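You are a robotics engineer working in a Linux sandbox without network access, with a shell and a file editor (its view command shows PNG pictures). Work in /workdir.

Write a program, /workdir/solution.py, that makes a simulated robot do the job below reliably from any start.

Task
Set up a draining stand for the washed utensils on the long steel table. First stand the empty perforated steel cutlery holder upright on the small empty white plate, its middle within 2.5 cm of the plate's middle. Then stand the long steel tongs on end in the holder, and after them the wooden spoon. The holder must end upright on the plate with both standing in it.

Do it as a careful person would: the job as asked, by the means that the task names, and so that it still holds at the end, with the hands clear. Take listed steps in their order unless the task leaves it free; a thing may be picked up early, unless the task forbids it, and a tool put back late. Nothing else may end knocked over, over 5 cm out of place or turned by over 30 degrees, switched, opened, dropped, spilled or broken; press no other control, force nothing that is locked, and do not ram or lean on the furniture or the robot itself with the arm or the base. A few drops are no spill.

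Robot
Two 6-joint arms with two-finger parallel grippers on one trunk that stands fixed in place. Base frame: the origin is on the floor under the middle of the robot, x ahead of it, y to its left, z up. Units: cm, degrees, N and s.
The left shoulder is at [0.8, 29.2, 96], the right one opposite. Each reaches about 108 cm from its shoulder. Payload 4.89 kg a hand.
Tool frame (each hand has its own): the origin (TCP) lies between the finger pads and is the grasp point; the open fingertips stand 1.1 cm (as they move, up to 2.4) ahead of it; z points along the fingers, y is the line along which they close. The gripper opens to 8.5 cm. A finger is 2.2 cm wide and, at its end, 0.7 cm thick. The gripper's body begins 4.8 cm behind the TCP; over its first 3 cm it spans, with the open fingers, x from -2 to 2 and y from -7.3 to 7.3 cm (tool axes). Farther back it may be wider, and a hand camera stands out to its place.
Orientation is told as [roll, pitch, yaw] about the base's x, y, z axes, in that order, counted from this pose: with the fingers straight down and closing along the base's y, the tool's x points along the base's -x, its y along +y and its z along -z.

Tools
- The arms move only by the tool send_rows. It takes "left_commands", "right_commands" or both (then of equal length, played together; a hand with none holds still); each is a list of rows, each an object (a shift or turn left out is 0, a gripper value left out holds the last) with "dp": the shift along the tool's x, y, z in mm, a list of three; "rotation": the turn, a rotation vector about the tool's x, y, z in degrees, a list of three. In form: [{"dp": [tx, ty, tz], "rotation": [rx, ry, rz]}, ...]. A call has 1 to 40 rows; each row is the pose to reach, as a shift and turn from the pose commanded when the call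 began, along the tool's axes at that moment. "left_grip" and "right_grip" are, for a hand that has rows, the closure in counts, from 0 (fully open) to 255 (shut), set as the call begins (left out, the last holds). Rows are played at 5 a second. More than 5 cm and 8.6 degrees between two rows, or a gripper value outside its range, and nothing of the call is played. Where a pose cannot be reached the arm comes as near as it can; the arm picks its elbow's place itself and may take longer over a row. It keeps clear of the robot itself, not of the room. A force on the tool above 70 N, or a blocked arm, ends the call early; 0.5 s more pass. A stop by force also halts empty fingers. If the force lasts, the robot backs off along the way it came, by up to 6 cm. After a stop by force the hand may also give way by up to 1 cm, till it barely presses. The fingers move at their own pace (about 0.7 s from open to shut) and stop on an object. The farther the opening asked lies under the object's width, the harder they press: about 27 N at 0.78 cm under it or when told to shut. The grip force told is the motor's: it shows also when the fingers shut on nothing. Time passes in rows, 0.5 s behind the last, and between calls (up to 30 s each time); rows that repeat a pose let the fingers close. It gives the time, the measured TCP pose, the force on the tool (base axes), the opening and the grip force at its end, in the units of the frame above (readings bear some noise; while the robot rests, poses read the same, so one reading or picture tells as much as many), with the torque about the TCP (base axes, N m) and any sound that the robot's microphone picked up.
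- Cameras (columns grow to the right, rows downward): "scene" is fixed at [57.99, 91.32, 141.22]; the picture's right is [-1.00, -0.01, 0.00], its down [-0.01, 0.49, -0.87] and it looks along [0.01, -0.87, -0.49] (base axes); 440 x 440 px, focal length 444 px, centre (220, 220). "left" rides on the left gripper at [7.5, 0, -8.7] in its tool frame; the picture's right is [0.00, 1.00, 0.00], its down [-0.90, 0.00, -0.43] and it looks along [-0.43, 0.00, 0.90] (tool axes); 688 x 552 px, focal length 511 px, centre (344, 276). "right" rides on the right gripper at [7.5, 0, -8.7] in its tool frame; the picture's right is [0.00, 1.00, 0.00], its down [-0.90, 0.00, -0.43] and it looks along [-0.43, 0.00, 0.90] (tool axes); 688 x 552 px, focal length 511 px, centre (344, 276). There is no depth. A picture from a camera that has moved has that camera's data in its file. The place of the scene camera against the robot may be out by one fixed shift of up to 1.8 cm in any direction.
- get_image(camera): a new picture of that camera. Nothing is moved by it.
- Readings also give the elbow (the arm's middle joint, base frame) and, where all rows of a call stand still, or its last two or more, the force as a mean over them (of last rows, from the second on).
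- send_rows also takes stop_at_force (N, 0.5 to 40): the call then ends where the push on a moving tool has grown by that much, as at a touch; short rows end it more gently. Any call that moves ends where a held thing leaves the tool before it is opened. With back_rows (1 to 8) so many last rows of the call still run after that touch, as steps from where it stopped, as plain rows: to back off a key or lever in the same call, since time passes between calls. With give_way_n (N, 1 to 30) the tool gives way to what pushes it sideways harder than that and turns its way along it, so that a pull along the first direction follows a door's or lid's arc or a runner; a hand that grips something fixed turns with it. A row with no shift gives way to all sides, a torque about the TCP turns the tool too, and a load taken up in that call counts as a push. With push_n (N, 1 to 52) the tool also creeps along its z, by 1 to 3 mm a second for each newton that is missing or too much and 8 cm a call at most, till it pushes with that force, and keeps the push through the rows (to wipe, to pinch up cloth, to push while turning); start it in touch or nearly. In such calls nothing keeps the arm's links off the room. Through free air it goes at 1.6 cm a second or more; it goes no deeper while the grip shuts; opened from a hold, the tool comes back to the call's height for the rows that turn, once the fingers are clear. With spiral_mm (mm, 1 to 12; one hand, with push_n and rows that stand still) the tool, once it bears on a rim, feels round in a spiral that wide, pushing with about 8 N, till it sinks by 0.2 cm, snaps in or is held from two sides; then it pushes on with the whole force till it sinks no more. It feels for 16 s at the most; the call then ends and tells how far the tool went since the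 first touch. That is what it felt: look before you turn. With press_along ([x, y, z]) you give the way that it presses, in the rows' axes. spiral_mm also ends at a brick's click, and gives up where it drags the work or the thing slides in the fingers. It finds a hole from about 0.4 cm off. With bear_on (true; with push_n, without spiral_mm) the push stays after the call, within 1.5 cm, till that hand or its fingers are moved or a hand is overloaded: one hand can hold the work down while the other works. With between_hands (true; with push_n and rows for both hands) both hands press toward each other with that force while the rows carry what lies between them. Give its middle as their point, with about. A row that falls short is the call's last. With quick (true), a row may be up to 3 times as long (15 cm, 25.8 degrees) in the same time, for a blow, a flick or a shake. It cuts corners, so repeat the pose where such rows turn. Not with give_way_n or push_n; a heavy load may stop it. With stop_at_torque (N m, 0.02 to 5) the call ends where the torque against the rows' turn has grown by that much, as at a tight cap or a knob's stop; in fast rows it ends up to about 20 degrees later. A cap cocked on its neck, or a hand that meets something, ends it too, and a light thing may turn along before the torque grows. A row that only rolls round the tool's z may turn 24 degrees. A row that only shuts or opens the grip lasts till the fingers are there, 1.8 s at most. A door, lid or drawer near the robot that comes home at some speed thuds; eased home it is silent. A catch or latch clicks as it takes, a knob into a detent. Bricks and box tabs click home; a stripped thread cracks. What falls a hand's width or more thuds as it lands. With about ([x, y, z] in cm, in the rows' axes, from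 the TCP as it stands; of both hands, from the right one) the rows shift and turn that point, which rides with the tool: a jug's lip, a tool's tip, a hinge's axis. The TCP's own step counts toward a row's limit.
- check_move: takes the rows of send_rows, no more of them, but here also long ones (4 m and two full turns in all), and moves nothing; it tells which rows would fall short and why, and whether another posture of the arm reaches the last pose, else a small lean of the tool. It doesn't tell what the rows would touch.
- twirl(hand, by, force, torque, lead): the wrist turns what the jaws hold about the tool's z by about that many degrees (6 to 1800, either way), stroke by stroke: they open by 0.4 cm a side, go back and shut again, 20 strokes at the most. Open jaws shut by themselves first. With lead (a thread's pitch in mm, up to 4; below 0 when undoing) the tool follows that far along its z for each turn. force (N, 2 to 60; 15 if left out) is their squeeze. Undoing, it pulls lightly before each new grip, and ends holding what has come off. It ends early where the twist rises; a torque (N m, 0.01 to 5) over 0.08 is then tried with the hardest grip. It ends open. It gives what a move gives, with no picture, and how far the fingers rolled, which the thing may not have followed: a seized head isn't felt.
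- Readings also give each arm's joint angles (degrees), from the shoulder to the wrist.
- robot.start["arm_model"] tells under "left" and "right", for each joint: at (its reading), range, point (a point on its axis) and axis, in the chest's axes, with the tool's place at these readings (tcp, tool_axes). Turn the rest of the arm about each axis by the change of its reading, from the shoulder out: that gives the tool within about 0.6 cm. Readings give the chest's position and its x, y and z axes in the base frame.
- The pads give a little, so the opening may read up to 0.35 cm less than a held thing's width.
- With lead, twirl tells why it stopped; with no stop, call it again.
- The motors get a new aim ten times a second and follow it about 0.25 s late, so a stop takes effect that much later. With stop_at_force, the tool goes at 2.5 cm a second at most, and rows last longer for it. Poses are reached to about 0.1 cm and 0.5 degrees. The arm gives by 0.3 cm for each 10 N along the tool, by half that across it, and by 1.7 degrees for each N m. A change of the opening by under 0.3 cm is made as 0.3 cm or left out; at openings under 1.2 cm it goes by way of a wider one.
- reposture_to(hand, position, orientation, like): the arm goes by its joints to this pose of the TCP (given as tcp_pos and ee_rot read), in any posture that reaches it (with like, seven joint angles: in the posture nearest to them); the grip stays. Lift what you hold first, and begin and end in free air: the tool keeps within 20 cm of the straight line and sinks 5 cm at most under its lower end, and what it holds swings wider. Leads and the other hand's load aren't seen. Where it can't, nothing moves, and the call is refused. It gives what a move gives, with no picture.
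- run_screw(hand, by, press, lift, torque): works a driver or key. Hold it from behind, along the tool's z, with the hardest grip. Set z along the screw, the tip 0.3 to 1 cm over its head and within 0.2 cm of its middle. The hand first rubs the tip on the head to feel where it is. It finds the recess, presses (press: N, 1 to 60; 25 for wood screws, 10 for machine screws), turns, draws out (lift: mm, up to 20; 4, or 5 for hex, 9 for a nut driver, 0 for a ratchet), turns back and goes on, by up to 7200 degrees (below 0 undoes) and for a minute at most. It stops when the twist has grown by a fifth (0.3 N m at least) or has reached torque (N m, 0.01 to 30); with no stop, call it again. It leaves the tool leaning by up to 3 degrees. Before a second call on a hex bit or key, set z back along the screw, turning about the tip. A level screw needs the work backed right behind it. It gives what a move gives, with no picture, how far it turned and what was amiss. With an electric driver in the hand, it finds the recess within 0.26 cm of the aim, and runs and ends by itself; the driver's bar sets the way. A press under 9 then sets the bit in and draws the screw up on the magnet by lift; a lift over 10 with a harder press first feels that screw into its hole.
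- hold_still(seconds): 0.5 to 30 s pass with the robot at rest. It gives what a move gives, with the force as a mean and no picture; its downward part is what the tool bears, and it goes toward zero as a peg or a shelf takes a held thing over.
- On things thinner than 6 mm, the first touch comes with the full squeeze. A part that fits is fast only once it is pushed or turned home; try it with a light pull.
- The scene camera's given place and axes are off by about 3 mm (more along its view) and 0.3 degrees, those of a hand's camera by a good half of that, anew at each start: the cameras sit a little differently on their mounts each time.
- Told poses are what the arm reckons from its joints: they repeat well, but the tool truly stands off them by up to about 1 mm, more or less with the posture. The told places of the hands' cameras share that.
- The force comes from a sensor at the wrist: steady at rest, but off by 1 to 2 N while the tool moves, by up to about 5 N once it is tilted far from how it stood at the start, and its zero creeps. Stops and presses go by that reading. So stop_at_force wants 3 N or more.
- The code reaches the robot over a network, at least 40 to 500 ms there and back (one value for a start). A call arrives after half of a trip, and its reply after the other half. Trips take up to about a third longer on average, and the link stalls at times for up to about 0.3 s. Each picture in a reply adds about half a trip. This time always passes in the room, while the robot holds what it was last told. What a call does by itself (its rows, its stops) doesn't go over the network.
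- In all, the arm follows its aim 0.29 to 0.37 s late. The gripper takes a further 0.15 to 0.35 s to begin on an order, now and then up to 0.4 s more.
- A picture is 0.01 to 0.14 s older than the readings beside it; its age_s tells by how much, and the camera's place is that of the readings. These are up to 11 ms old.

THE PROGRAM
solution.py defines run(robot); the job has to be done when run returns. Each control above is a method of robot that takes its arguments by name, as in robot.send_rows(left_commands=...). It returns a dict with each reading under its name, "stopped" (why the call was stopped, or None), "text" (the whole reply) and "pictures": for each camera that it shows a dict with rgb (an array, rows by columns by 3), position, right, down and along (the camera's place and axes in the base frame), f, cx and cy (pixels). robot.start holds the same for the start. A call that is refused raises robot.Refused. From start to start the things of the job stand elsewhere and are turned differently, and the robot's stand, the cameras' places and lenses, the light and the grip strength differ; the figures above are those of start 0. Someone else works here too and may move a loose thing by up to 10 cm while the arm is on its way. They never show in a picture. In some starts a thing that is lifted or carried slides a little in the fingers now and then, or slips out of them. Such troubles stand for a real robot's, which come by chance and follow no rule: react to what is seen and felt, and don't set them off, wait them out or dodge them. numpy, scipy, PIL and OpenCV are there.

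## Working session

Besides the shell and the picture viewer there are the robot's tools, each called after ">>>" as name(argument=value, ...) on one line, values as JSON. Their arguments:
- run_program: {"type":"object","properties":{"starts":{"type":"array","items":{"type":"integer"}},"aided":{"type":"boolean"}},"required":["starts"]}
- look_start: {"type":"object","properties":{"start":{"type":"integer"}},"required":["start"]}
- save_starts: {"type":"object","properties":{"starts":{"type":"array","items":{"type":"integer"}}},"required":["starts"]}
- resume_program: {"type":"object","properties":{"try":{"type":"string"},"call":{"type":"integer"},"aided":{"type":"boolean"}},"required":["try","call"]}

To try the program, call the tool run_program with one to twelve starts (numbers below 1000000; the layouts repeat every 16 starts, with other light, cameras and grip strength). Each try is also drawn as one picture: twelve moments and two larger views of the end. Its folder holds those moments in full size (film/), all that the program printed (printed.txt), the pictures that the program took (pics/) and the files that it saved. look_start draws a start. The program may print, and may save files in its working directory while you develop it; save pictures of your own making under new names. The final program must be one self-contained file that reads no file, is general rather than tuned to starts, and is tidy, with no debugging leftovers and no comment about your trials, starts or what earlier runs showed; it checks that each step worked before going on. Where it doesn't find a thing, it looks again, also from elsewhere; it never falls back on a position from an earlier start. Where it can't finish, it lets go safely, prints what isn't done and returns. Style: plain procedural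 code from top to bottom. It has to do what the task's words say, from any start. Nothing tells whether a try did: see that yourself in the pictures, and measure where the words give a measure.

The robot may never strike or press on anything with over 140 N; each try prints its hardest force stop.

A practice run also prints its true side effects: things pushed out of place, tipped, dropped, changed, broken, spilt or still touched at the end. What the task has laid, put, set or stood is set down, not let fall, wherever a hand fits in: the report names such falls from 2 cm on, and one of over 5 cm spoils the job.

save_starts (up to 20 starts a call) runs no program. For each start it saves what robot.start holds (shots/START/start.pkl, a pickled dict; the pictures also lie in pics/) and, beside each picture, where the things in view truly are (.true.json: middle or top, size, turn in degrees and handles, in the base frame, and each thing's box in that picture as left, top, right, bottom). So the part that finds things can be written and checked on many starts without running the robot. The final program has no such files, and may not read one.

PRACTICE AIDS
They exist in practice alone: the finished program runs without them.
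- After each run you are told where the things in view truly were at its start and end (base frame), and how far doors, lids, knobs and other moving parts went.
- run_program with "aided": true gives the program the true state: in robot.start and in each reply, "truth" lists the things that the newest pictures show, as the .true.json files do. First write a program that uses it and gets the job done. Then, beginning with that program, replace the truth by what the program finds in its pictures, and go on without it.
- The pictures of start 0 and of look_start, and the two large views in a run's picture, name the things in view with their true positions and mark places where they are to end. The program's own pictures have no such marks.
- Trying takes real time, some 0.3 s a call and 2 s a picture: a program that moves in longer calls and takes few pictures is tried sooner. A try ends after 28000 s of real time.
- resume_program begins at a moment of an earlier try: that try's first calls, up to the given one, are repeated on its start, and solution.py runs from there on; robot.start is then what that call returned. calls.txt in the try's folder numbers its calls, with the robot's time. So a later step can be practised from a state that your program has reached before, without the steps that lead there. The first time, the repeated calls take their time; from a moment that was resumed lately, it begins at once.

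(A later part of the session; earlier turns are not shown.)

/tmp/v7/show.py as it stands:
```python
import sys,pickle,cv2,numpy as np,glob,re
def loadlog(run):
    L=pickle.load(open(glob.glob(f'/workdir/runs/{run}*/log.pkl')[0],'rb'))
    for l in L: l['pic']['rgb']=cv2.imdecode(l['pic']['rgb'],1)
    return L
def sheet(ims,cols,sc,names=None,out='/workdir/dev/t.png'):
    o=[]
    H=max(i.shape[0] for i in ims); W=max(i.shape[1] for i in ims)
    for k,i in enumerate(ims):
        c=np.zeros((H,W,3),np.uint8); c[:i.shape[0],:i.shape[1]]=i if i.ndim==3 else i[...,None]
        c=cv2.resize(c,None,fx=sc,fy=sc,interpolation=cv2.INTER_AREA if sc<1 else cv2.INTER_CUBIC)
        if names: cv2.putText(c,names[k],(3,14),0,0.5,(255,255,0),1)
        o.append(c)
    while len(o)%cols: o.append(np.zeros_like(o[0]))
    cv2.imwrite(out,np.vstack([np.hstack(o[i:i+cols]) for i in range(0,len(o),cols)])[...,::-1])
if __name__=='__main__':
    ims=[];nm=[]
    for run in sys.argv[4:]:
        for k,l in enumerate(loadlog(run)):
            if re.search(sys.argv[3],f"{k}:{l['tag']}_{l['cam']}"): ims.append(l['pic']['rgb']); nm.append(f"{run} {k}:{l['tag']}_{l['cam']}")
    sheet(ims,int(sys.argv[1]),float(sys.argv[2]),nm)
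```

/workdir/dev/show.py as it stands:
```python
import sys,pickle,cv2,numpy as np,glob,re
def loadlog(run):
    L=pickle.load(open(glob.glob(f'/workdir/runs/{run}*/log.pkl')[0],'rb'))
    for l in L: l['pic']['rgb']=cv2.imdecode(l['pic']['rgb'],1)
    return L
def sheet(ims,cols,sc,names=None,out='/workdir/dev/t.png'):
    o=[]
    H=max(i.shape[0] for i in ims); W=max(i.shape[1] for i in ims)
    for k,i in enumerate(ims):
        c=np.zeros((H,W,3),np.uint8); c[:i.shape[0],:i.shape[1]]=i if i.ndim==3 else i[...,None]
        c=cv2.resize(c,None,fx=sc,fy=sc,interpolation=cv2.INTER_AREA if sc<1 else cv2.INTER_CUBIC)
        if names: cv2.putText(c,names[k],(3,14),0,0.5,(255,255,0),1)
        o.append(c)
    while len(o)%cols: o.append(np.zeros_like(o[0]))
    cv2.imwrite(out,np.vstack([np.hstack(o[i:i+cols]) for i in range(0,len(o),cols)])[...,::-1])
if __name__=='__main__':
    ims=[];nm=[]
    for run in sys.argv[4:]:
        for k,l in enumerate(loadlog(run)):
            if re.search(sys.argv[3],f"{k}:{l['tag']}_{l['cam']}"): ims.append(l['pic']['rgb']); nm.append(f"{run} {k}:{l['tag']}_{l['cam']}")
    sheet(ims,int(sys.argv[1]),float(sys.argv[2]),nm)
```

View /workdir/runs/060_start95/film.png

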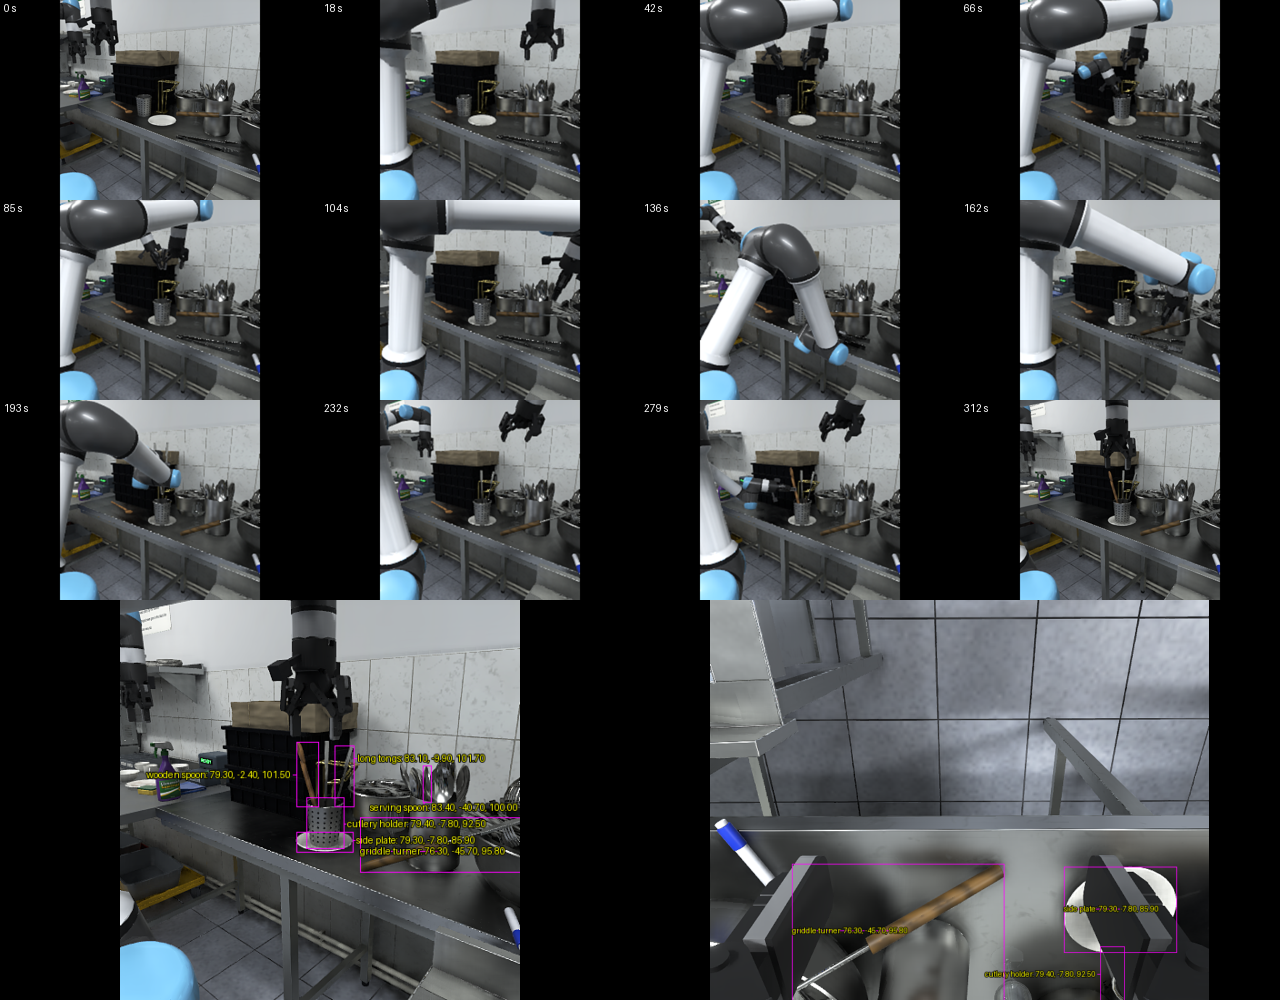

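View /workdir/runs/060_start99/film.png

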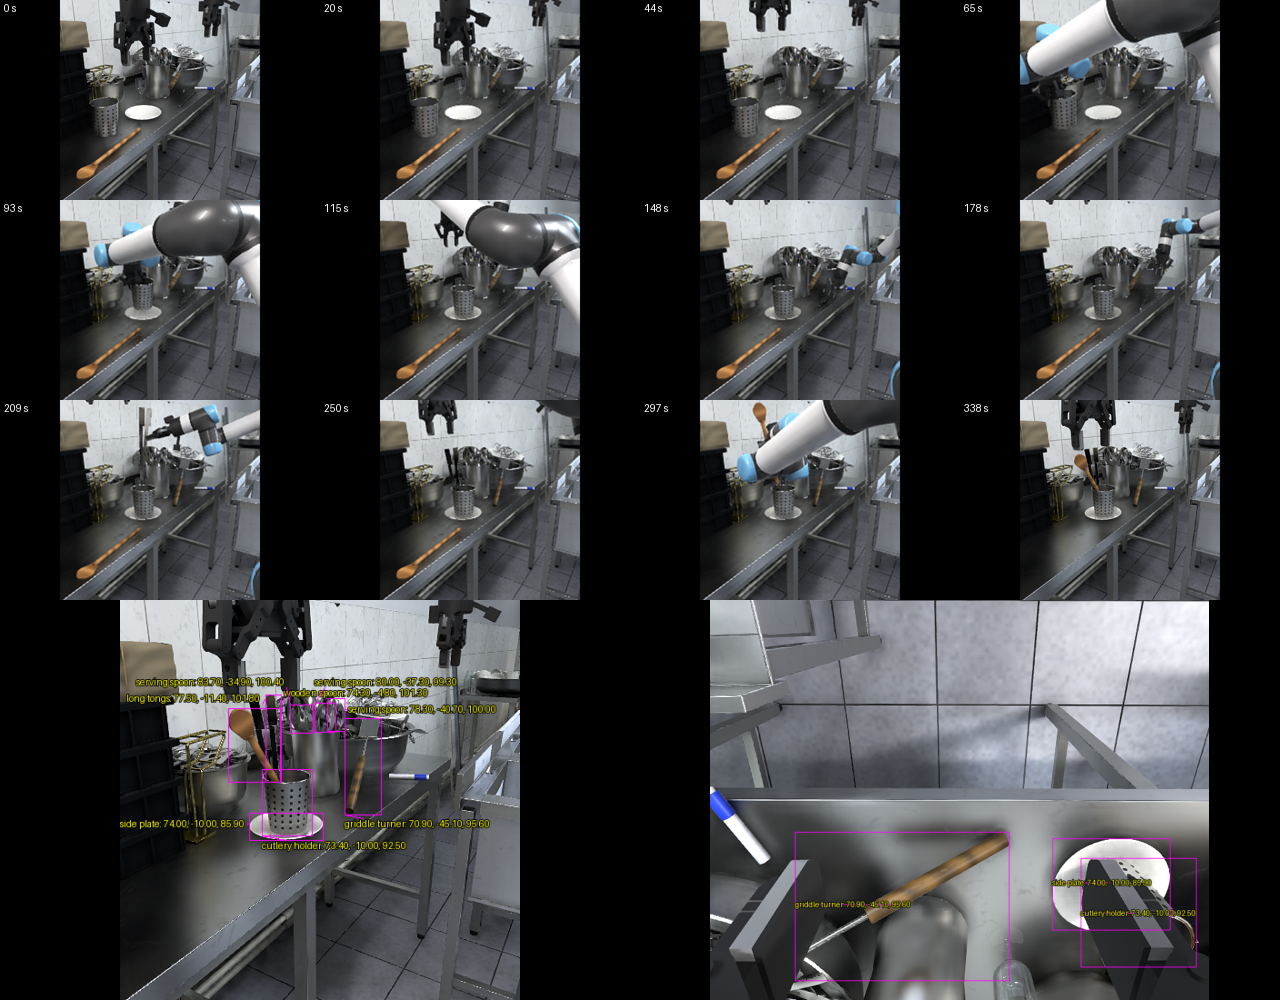

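```bash
cd /workdir/dev && python3 - <<'E'
import glob,cv2
from show import sheet
ims=[];nm=[]
for s in range(88,100):
    f=sorted(glob.glob(f'/workdir/runs/060_start{s}/film/*.png'))[-1]
    ims.append(cv2.imread(f)[...,::-1].copy()); nm.append(f'{s} '+f.split('/')[-1])
sheet(ims,4,0.85,nm)
E
cp t.png /workdir/dev/t_ends.png; ls /workdir/runs/060_start95/pics/*.png | xargs -n1 basename | tr '\n' ' '; echo; ls /workdir/runs/060_start99/pics/*.png | xargs -n1 basename | tr '\n' ' '
```

```text
000_left.png 000_right.png 000_scene.png 002_right.png 004_right.png 006_right.png 009_right.png 011_right.png 014_right.png 016_right.png 018_right.png 020_right.png 023_right.png 025_left.png 028_left.png 030_left.png 032_left.png 034_left.png 041_left.png 043_left.png 046_left.png 057_right.png 060_right.png 061_left.png 069_left.png 071_right.png 075_right.png 077_right.png 084_right.png 086_right.png 094_right.png 096_right.png 101_right.png 103_right.png 115_right.png 118_right.png 124_right.png 126_right.png 131_right.png 138_left.png 148_left.png 151_right.png 154_left.png 157_left.png 162_left.png 164_left.png 169_left.png 176_right.png 187_left.png 189_right.png 
000_left.png 000_right.png 000_scene.png 002_right.png 004_right.png 007_right.png 009_right.png 011_right.png 014_right.png 016_right.png 018_right.png 021_right.png 023_right.png 026_left.png 028_left.png 030_left.png 032_left.png 035_left.png 042_left.png 044_left.png 047_left.png 060_right.png 062_right.png 063_left.png 071_right.png 073_right.png 074_left.png 082_left.png 084_right.png 088_right.png 090_right.png 096_right.png 099_right.png 104_right.png 112_right.png 115_right.png 121_right.png 123_right.png 128_right.png 135_left.png 146_left.png 149_right.png 152_left.png 155_left.png 160_left.png 162_left.png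 167_left.png 175_right.png 178_right.png 188_left.png 190_right.png 
```

View /workdir/dev/t_ends.png

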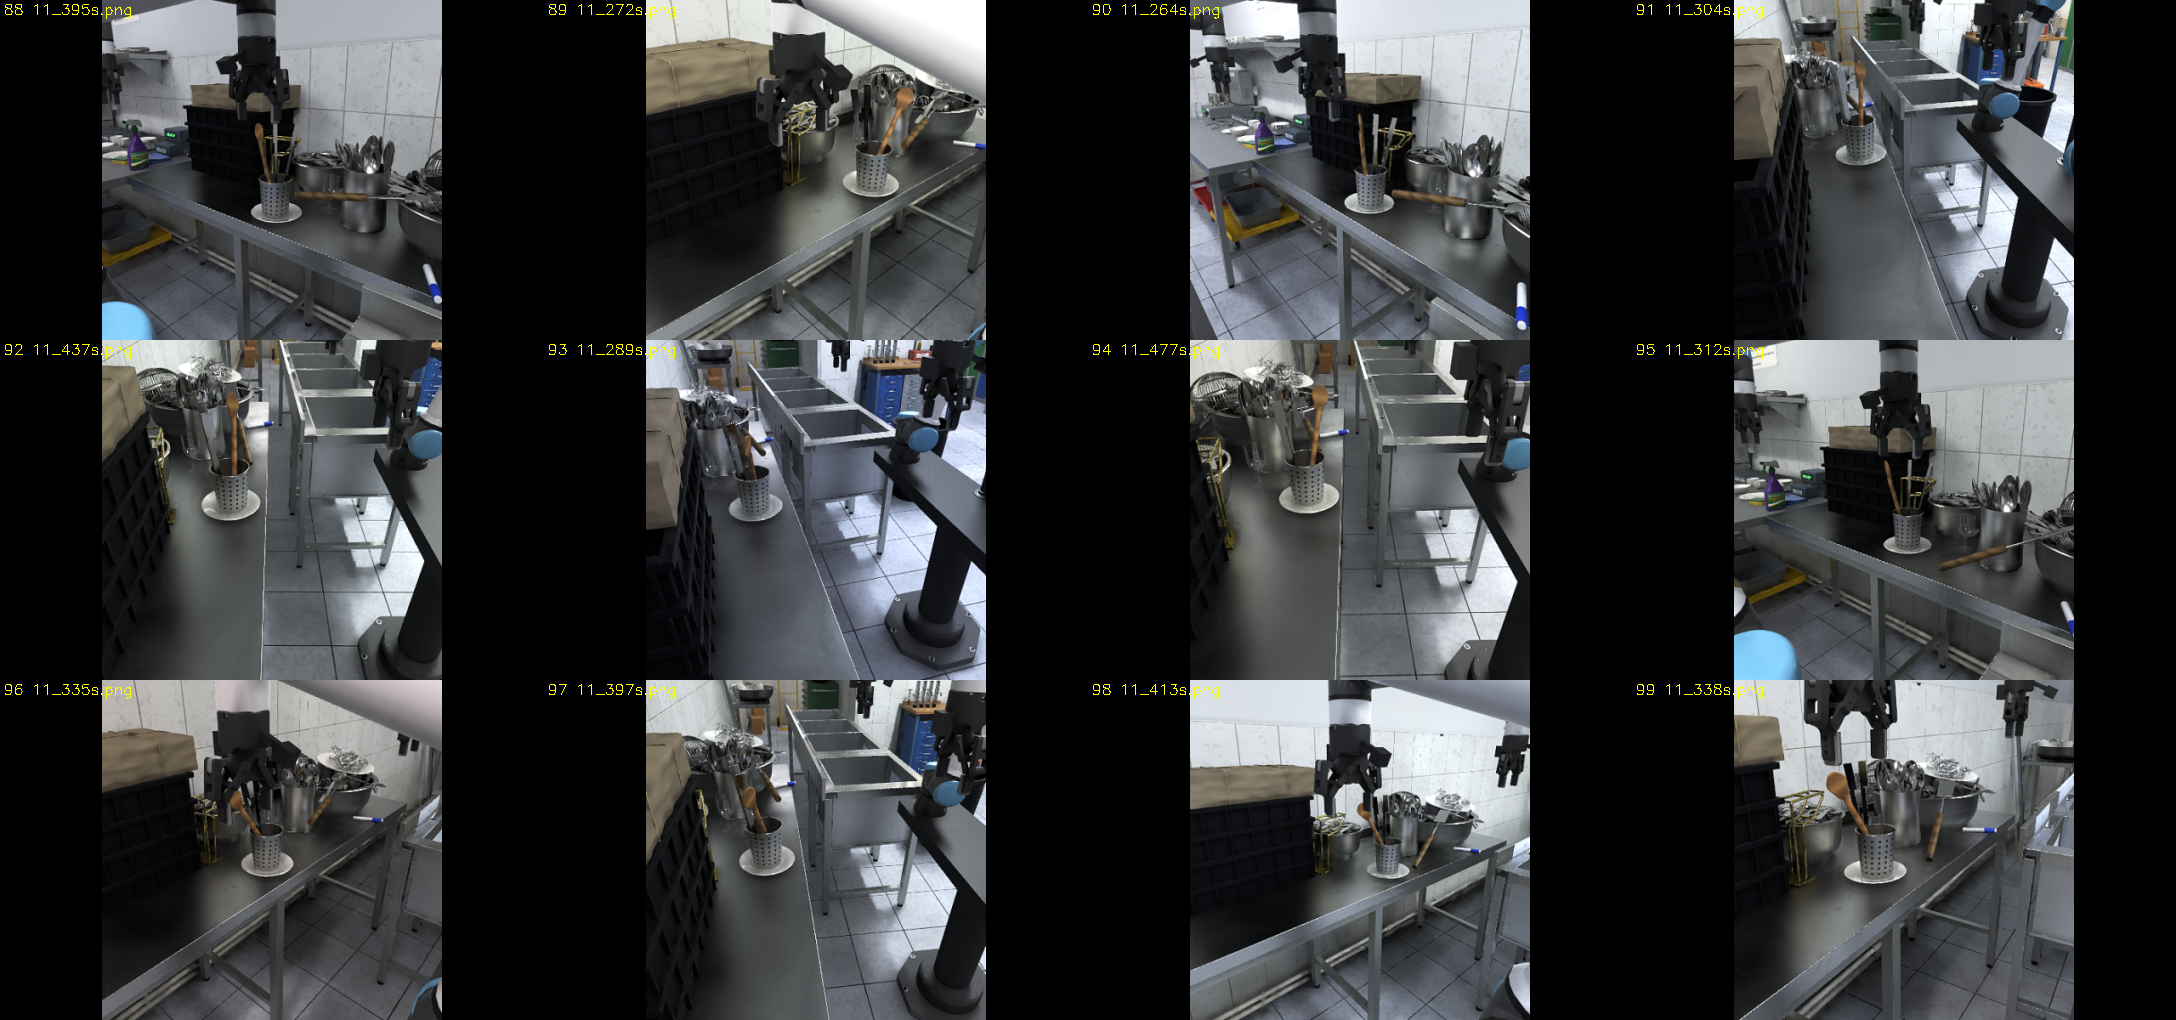

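```bash
cd /workdir/dev && cat show.py | head -30; python3 - <<'E'
import glob,cv2
from show import sheet
for s in (95,99):
    fs=sorted(glob.glob(f'/workdir/runs/060_start{s}/pics/*right.png'))
    fs=[f for f in fs if 74<int(f.split('/')[-1][:3])<140]
    sheet([cv2.imread(f)[...,::-1].copy() for f in fs],5,0.55,[f'{s} '+f.split('/')[-1] for f in fs])
    import shutil; shutil.copy('t.png',f't_{s}.png')
E
```

```text
import sys,pickle,cv2,numpy as np,glob,re
def loadlog(run):
    L=pickle.load(open(glob.glob(f'/workdir/runs/{run}*/log.pkl')[0],'rb'))
    for l in L: l['pic']['rgb']=cv2.imdecode(l['pic']['rgb'],1)
    return L
def sheet(ims,cols,sc,names=None,out='/workdir/dev/t.png'):
    o=[]
    H=max(i.shape[0] for i in ims); W=max(i.shape[1] for i in ims)
    for k,i in enumerate(ims):
        c=np.zeros((H,W,3),np.uint8); c[:i.shape[0],:i.shape[1]]=i if i.ndim==3 else i[...,None]
        c=cv2.resize(c,None,fx=sc,fy=sc,interpolation=cv2.INTER_AREA if sc<1 else cv2.INTER_CUBIC)
        if names: cv2.putText(c,names[k],(3,14),0,0.5,(255,255,0),1)
        o.append(c)
    while len(o)%cols: o.append(np.zeros_like(o[0]))
    cv2.imwrite(out,np.vstack([np.hstack(o[i:i+cols]) for i in range(0,len(o),cols)])[...,::-1])
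if __name__=='__main__':
    ims=[];nm=[]
    for run in sys.argv[4:]:
        for k,l in enumerate(loadlog(run)):
            if re.search(sys.argv[3],f"{k}:{l['tag']}_{l['cam']}"): ims.append(l['pic']['rgb']); nm.append(f"{run} {k}:{l['tag']}_{l['cam']}")
    sheet(ims,int(sys.argv[1]),float(sys.argv[2]),nm)
```

View /workdir/dev/t_95.png

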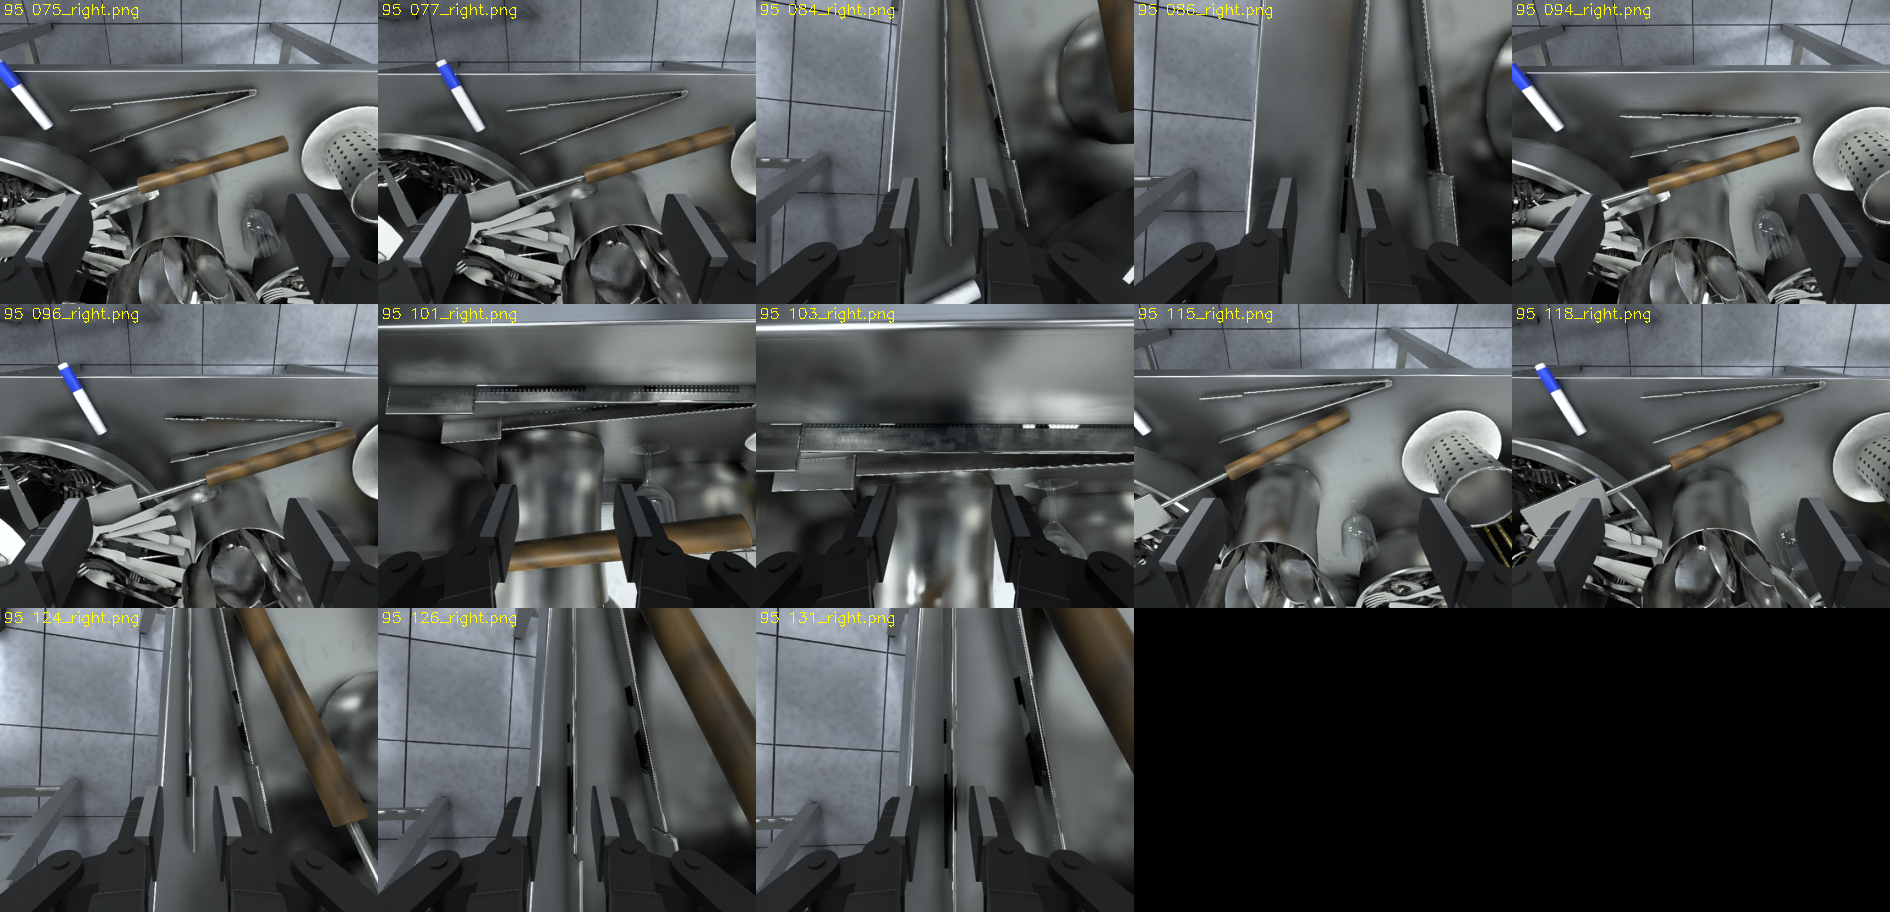

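View /workdir/dev/t_99.png

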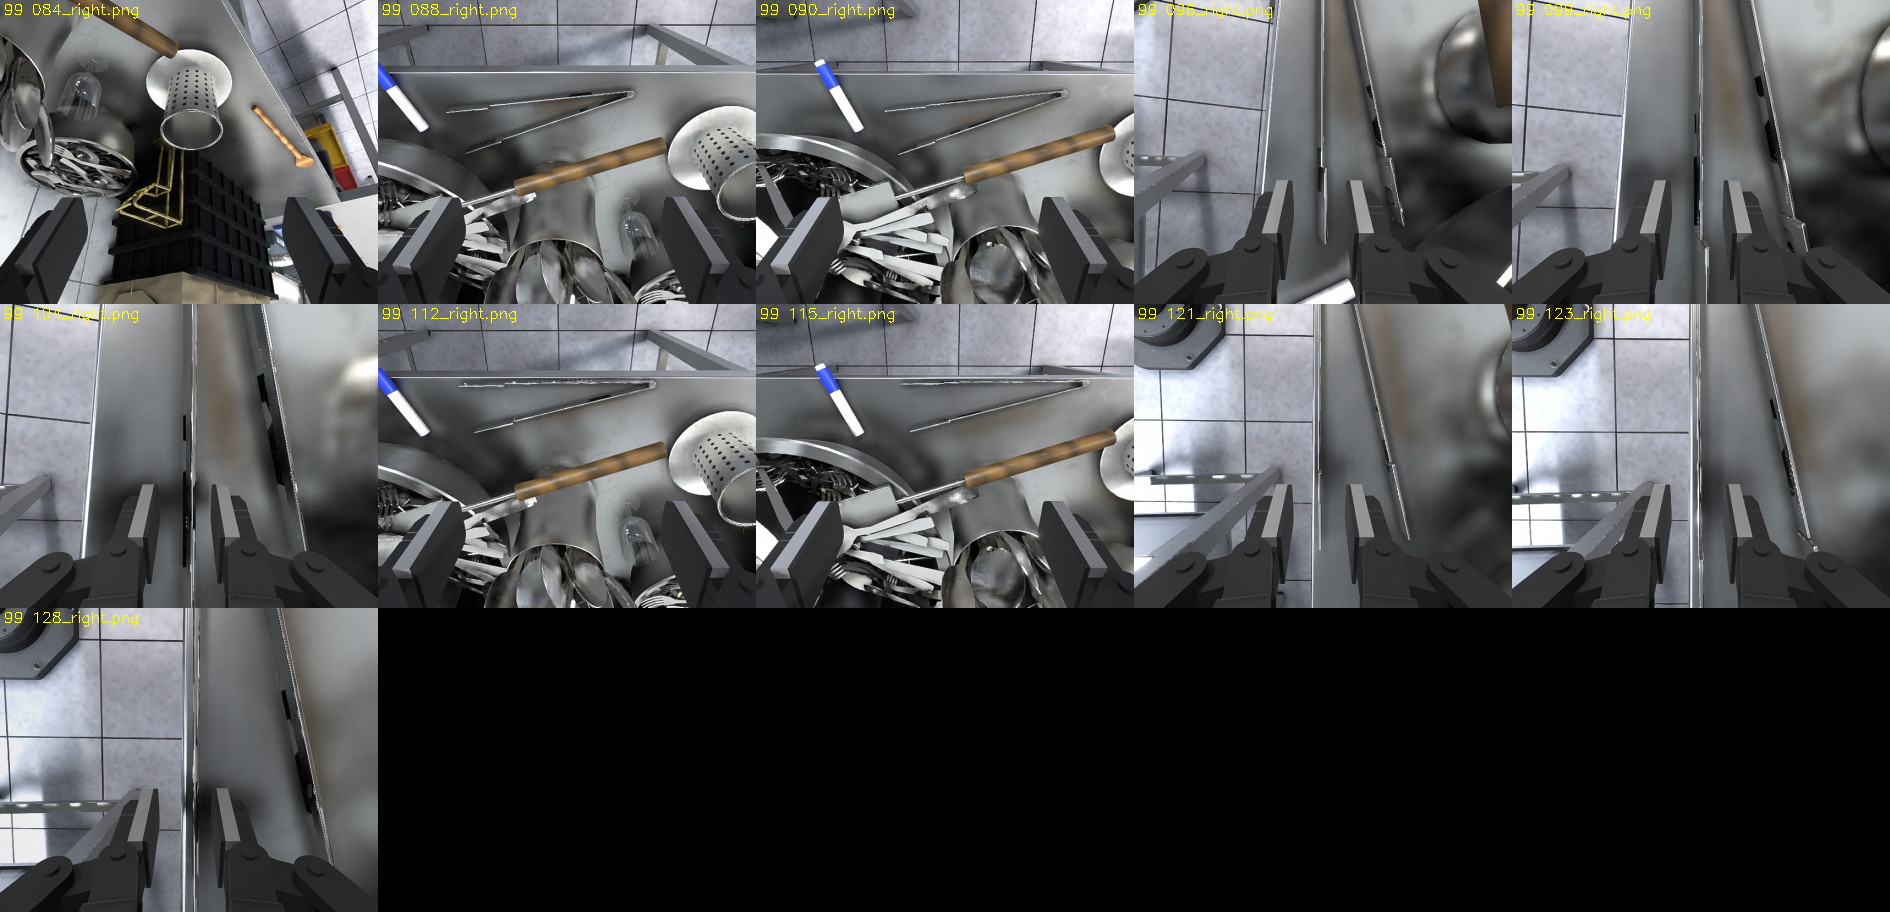

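```bash
cd /workdir/dev && python3 - <<'E'
import glob,cv2,shutil
from show import sheet
for s in (92,94,97,98,88):
    fs=sorted(glob.glob(f'/workdir/runs/060_start{s}/pics/*.png'))[18:]
    sheet([cv2.imread(f)[...,::-1].copy() for f in fs],10,0.29,[f'{s} '+f.split('/')[-1][:-4] for f in fs])
    shutil.copy('t.png',f't_{s}.png')
E
```

```text
(no output)
```

View /workdir/dev/t_92.png

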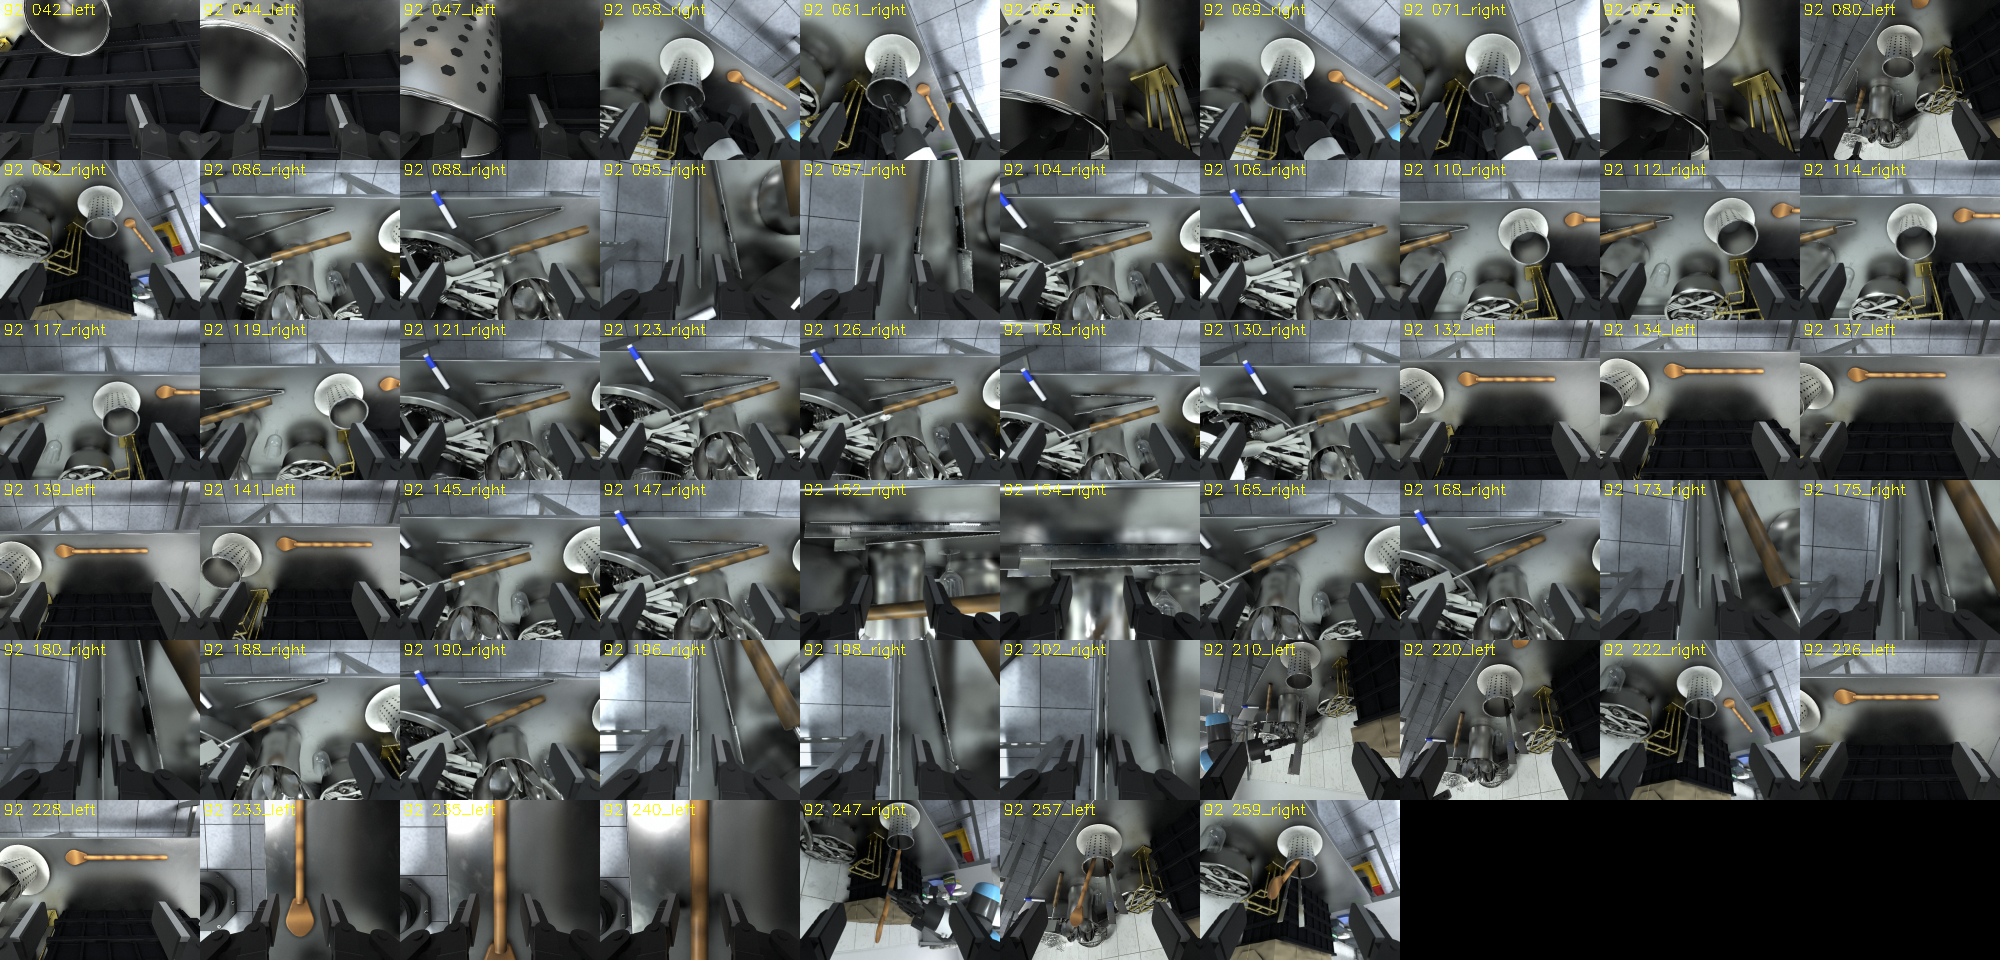

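View /workdir/dev/t_94.png

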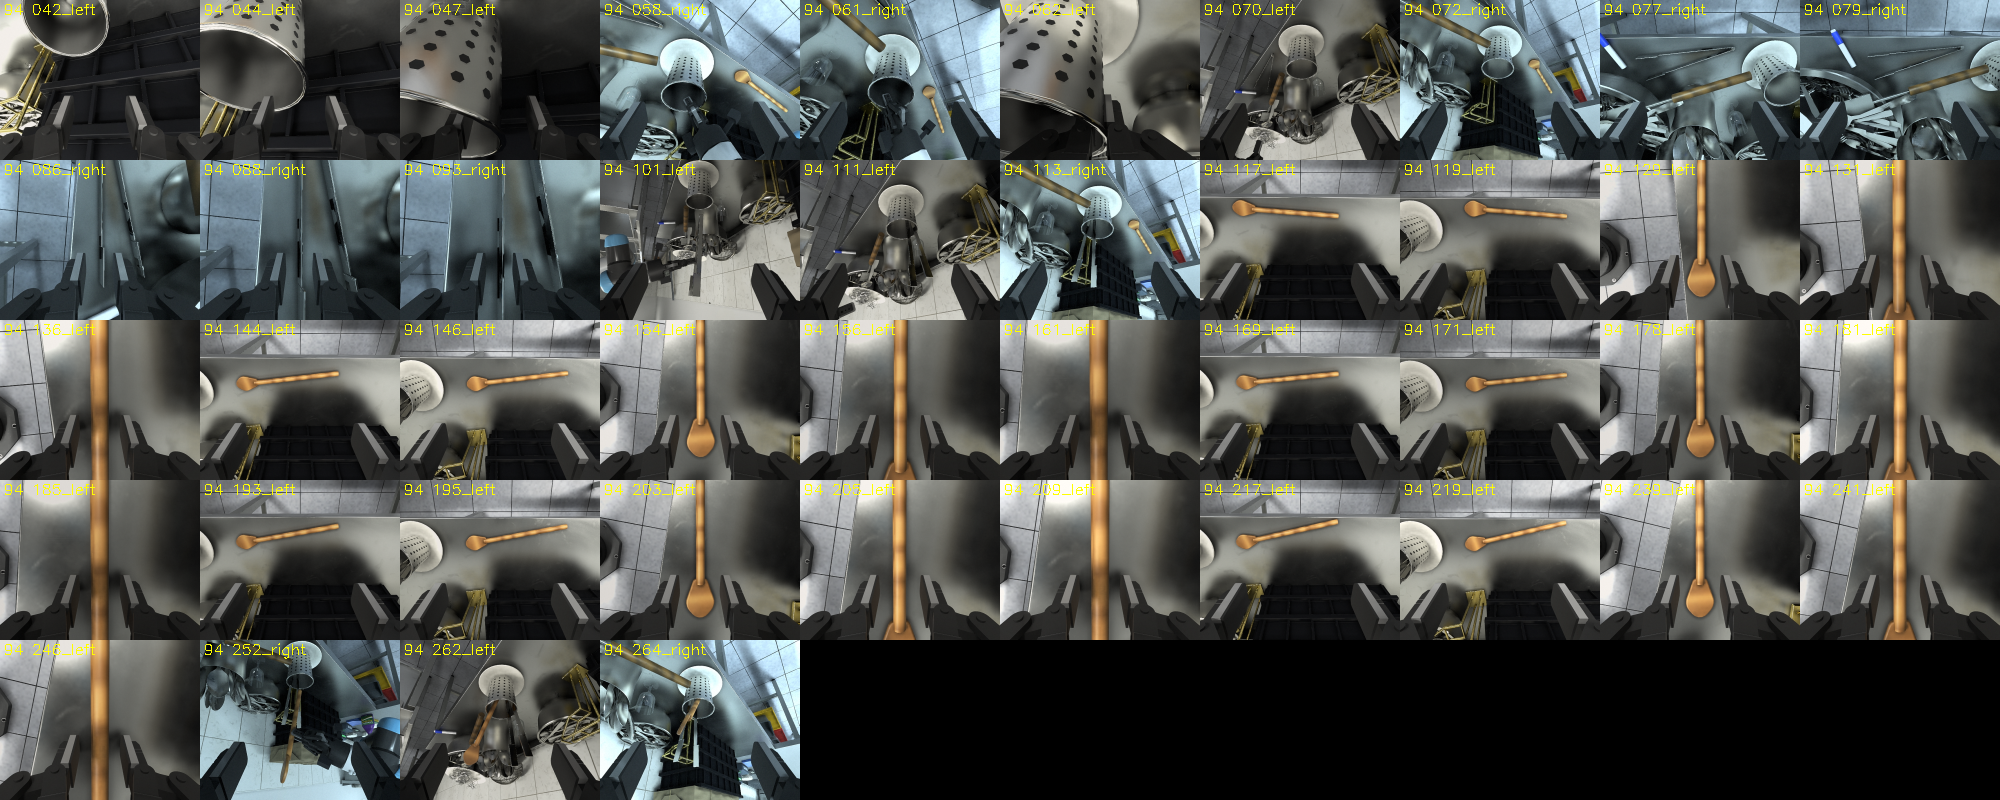

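View /workdir/dev/t_97.png

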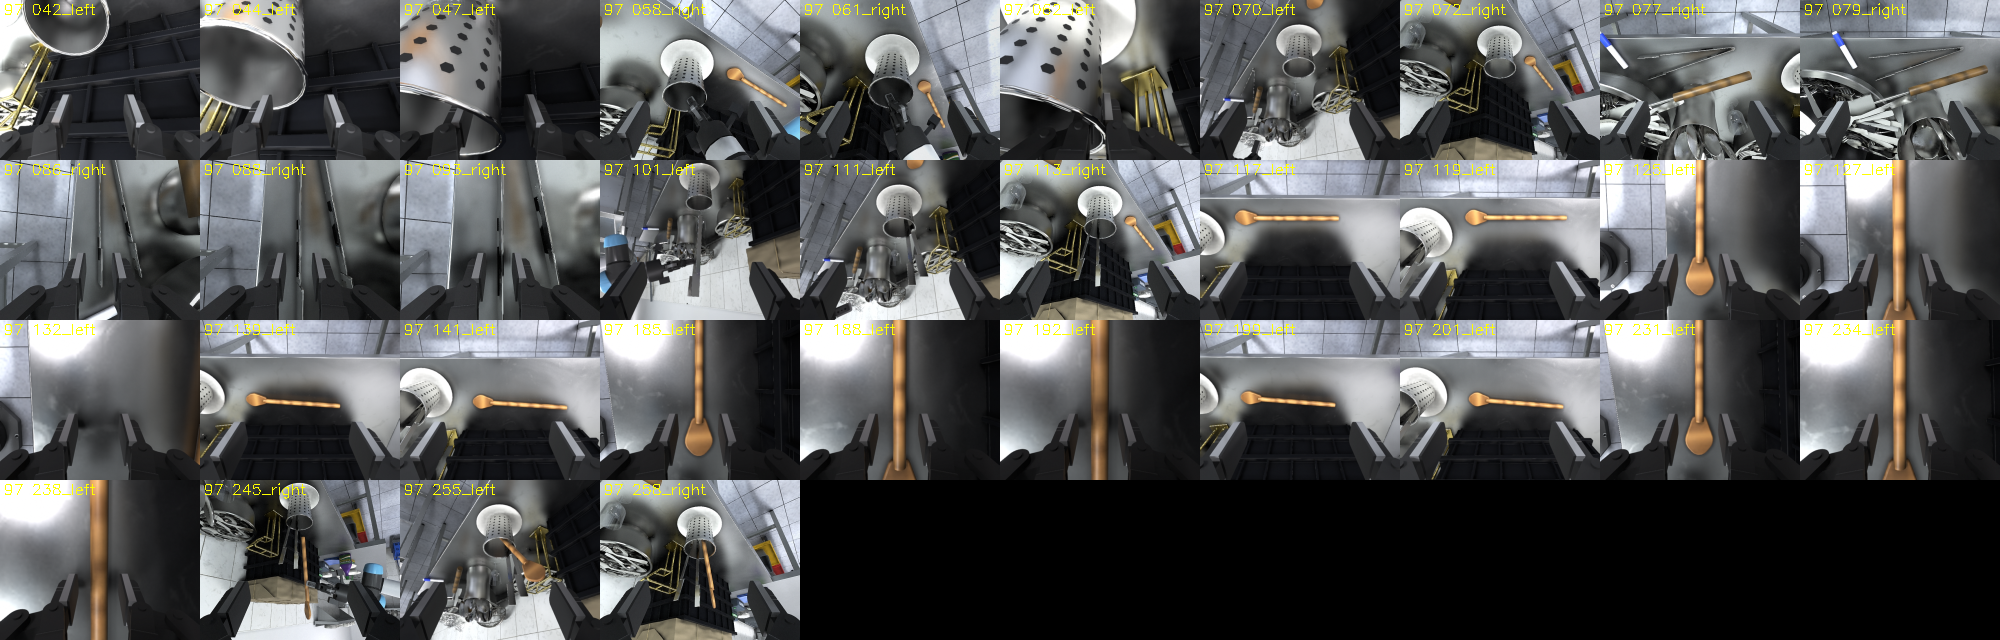

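View /workdir/dev/t_98.png

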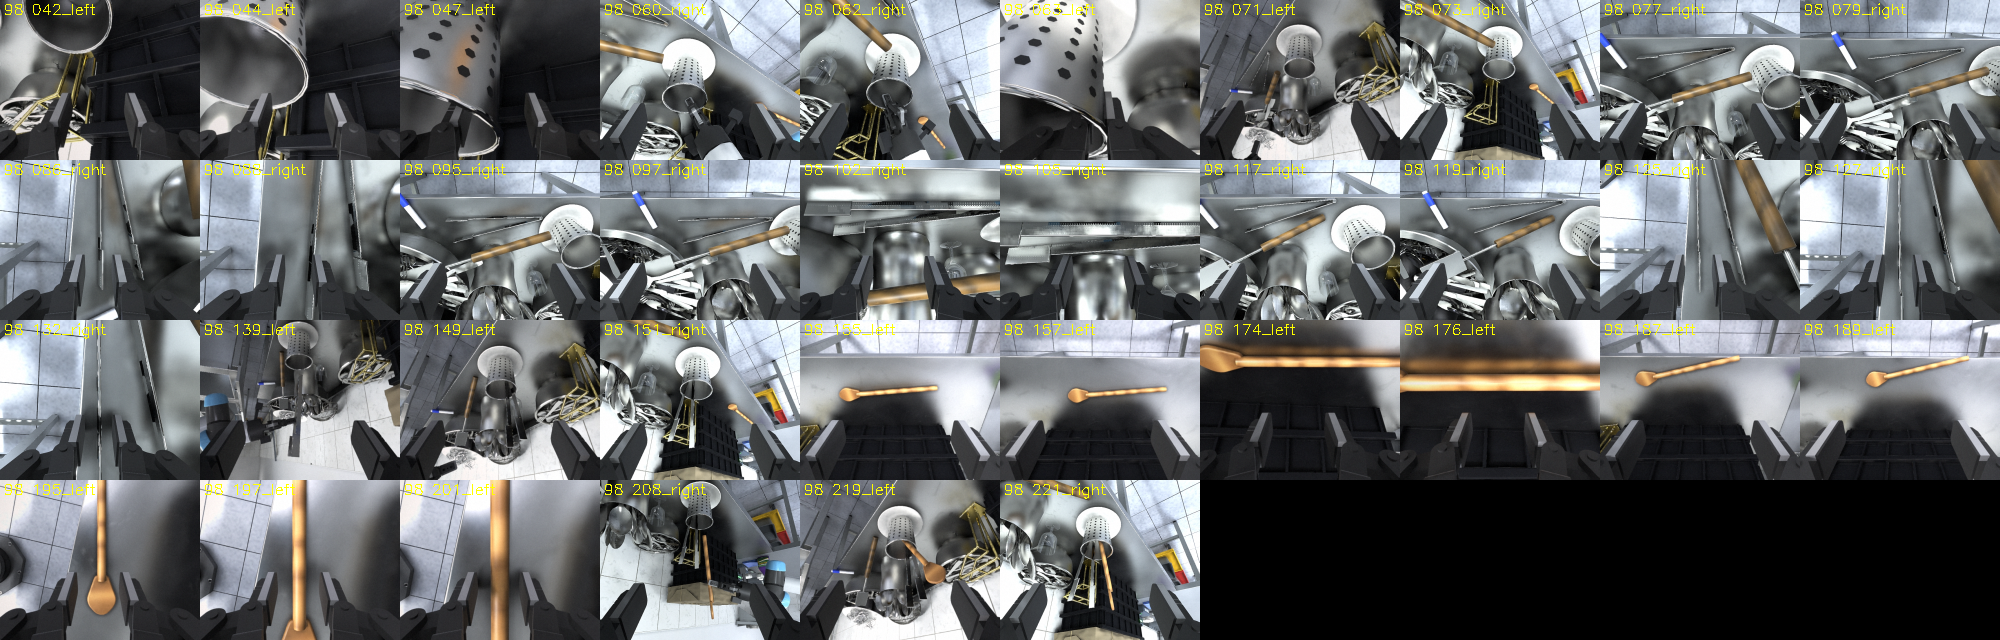

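View /workdir/dev/t_88.png

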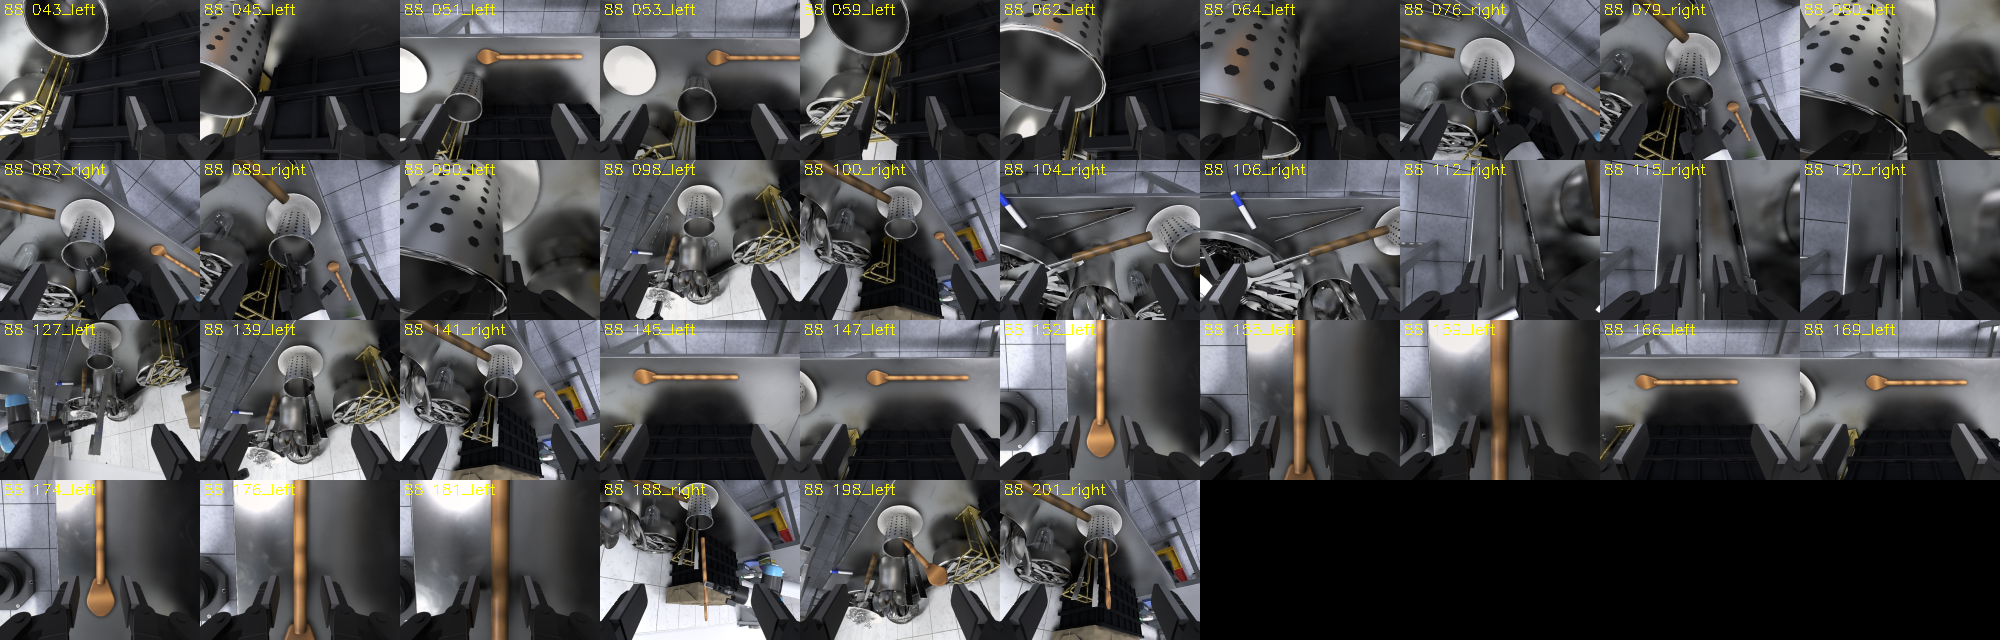

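```bash
cd /workdir && sed -n 105,135p runs/060_start94/calls.txt | tr '\n' ';'; echo; cat dev/build.sh; sh dev/build.sh; wc -l solution.py
```

```text
105 225.7 s get_image;106 228.2 s send_rows;107 228.5 s get_image;108 231.7 s send_rows;109 236.5 s send_rows;110 237.7 s send_rows;111 238.1 s get_image;112 241.1 s send_rows;113 243.1 s send_rows;114 245.2 s send_rows;115 249.2 s send_rows;116 250.4 s send_rows;117 254.8 s send_rows;118 255.2 s get_image;119 257.3 s send_rows;120 257.6 s get_image;121 259.8 s check_move;122 260.1 s check_move;123 260.5 s check_move;124 260.8 s check_move;125 265.0 s send_rows;126 267.6 s send_rows;127 267.9 s get_image;128 270.1 s send_rows;129 270.5 s get_image;130 273.9 s send_rows;131 278.5 s send_rows;132 279.7 s send_rows;133 280.1 s get_image;134 283.1 s send_rows;135 284.6 s send_rows;
cd /workdir/dev; cat core.py harness.py > ../solution.py
1066 solution.py
```

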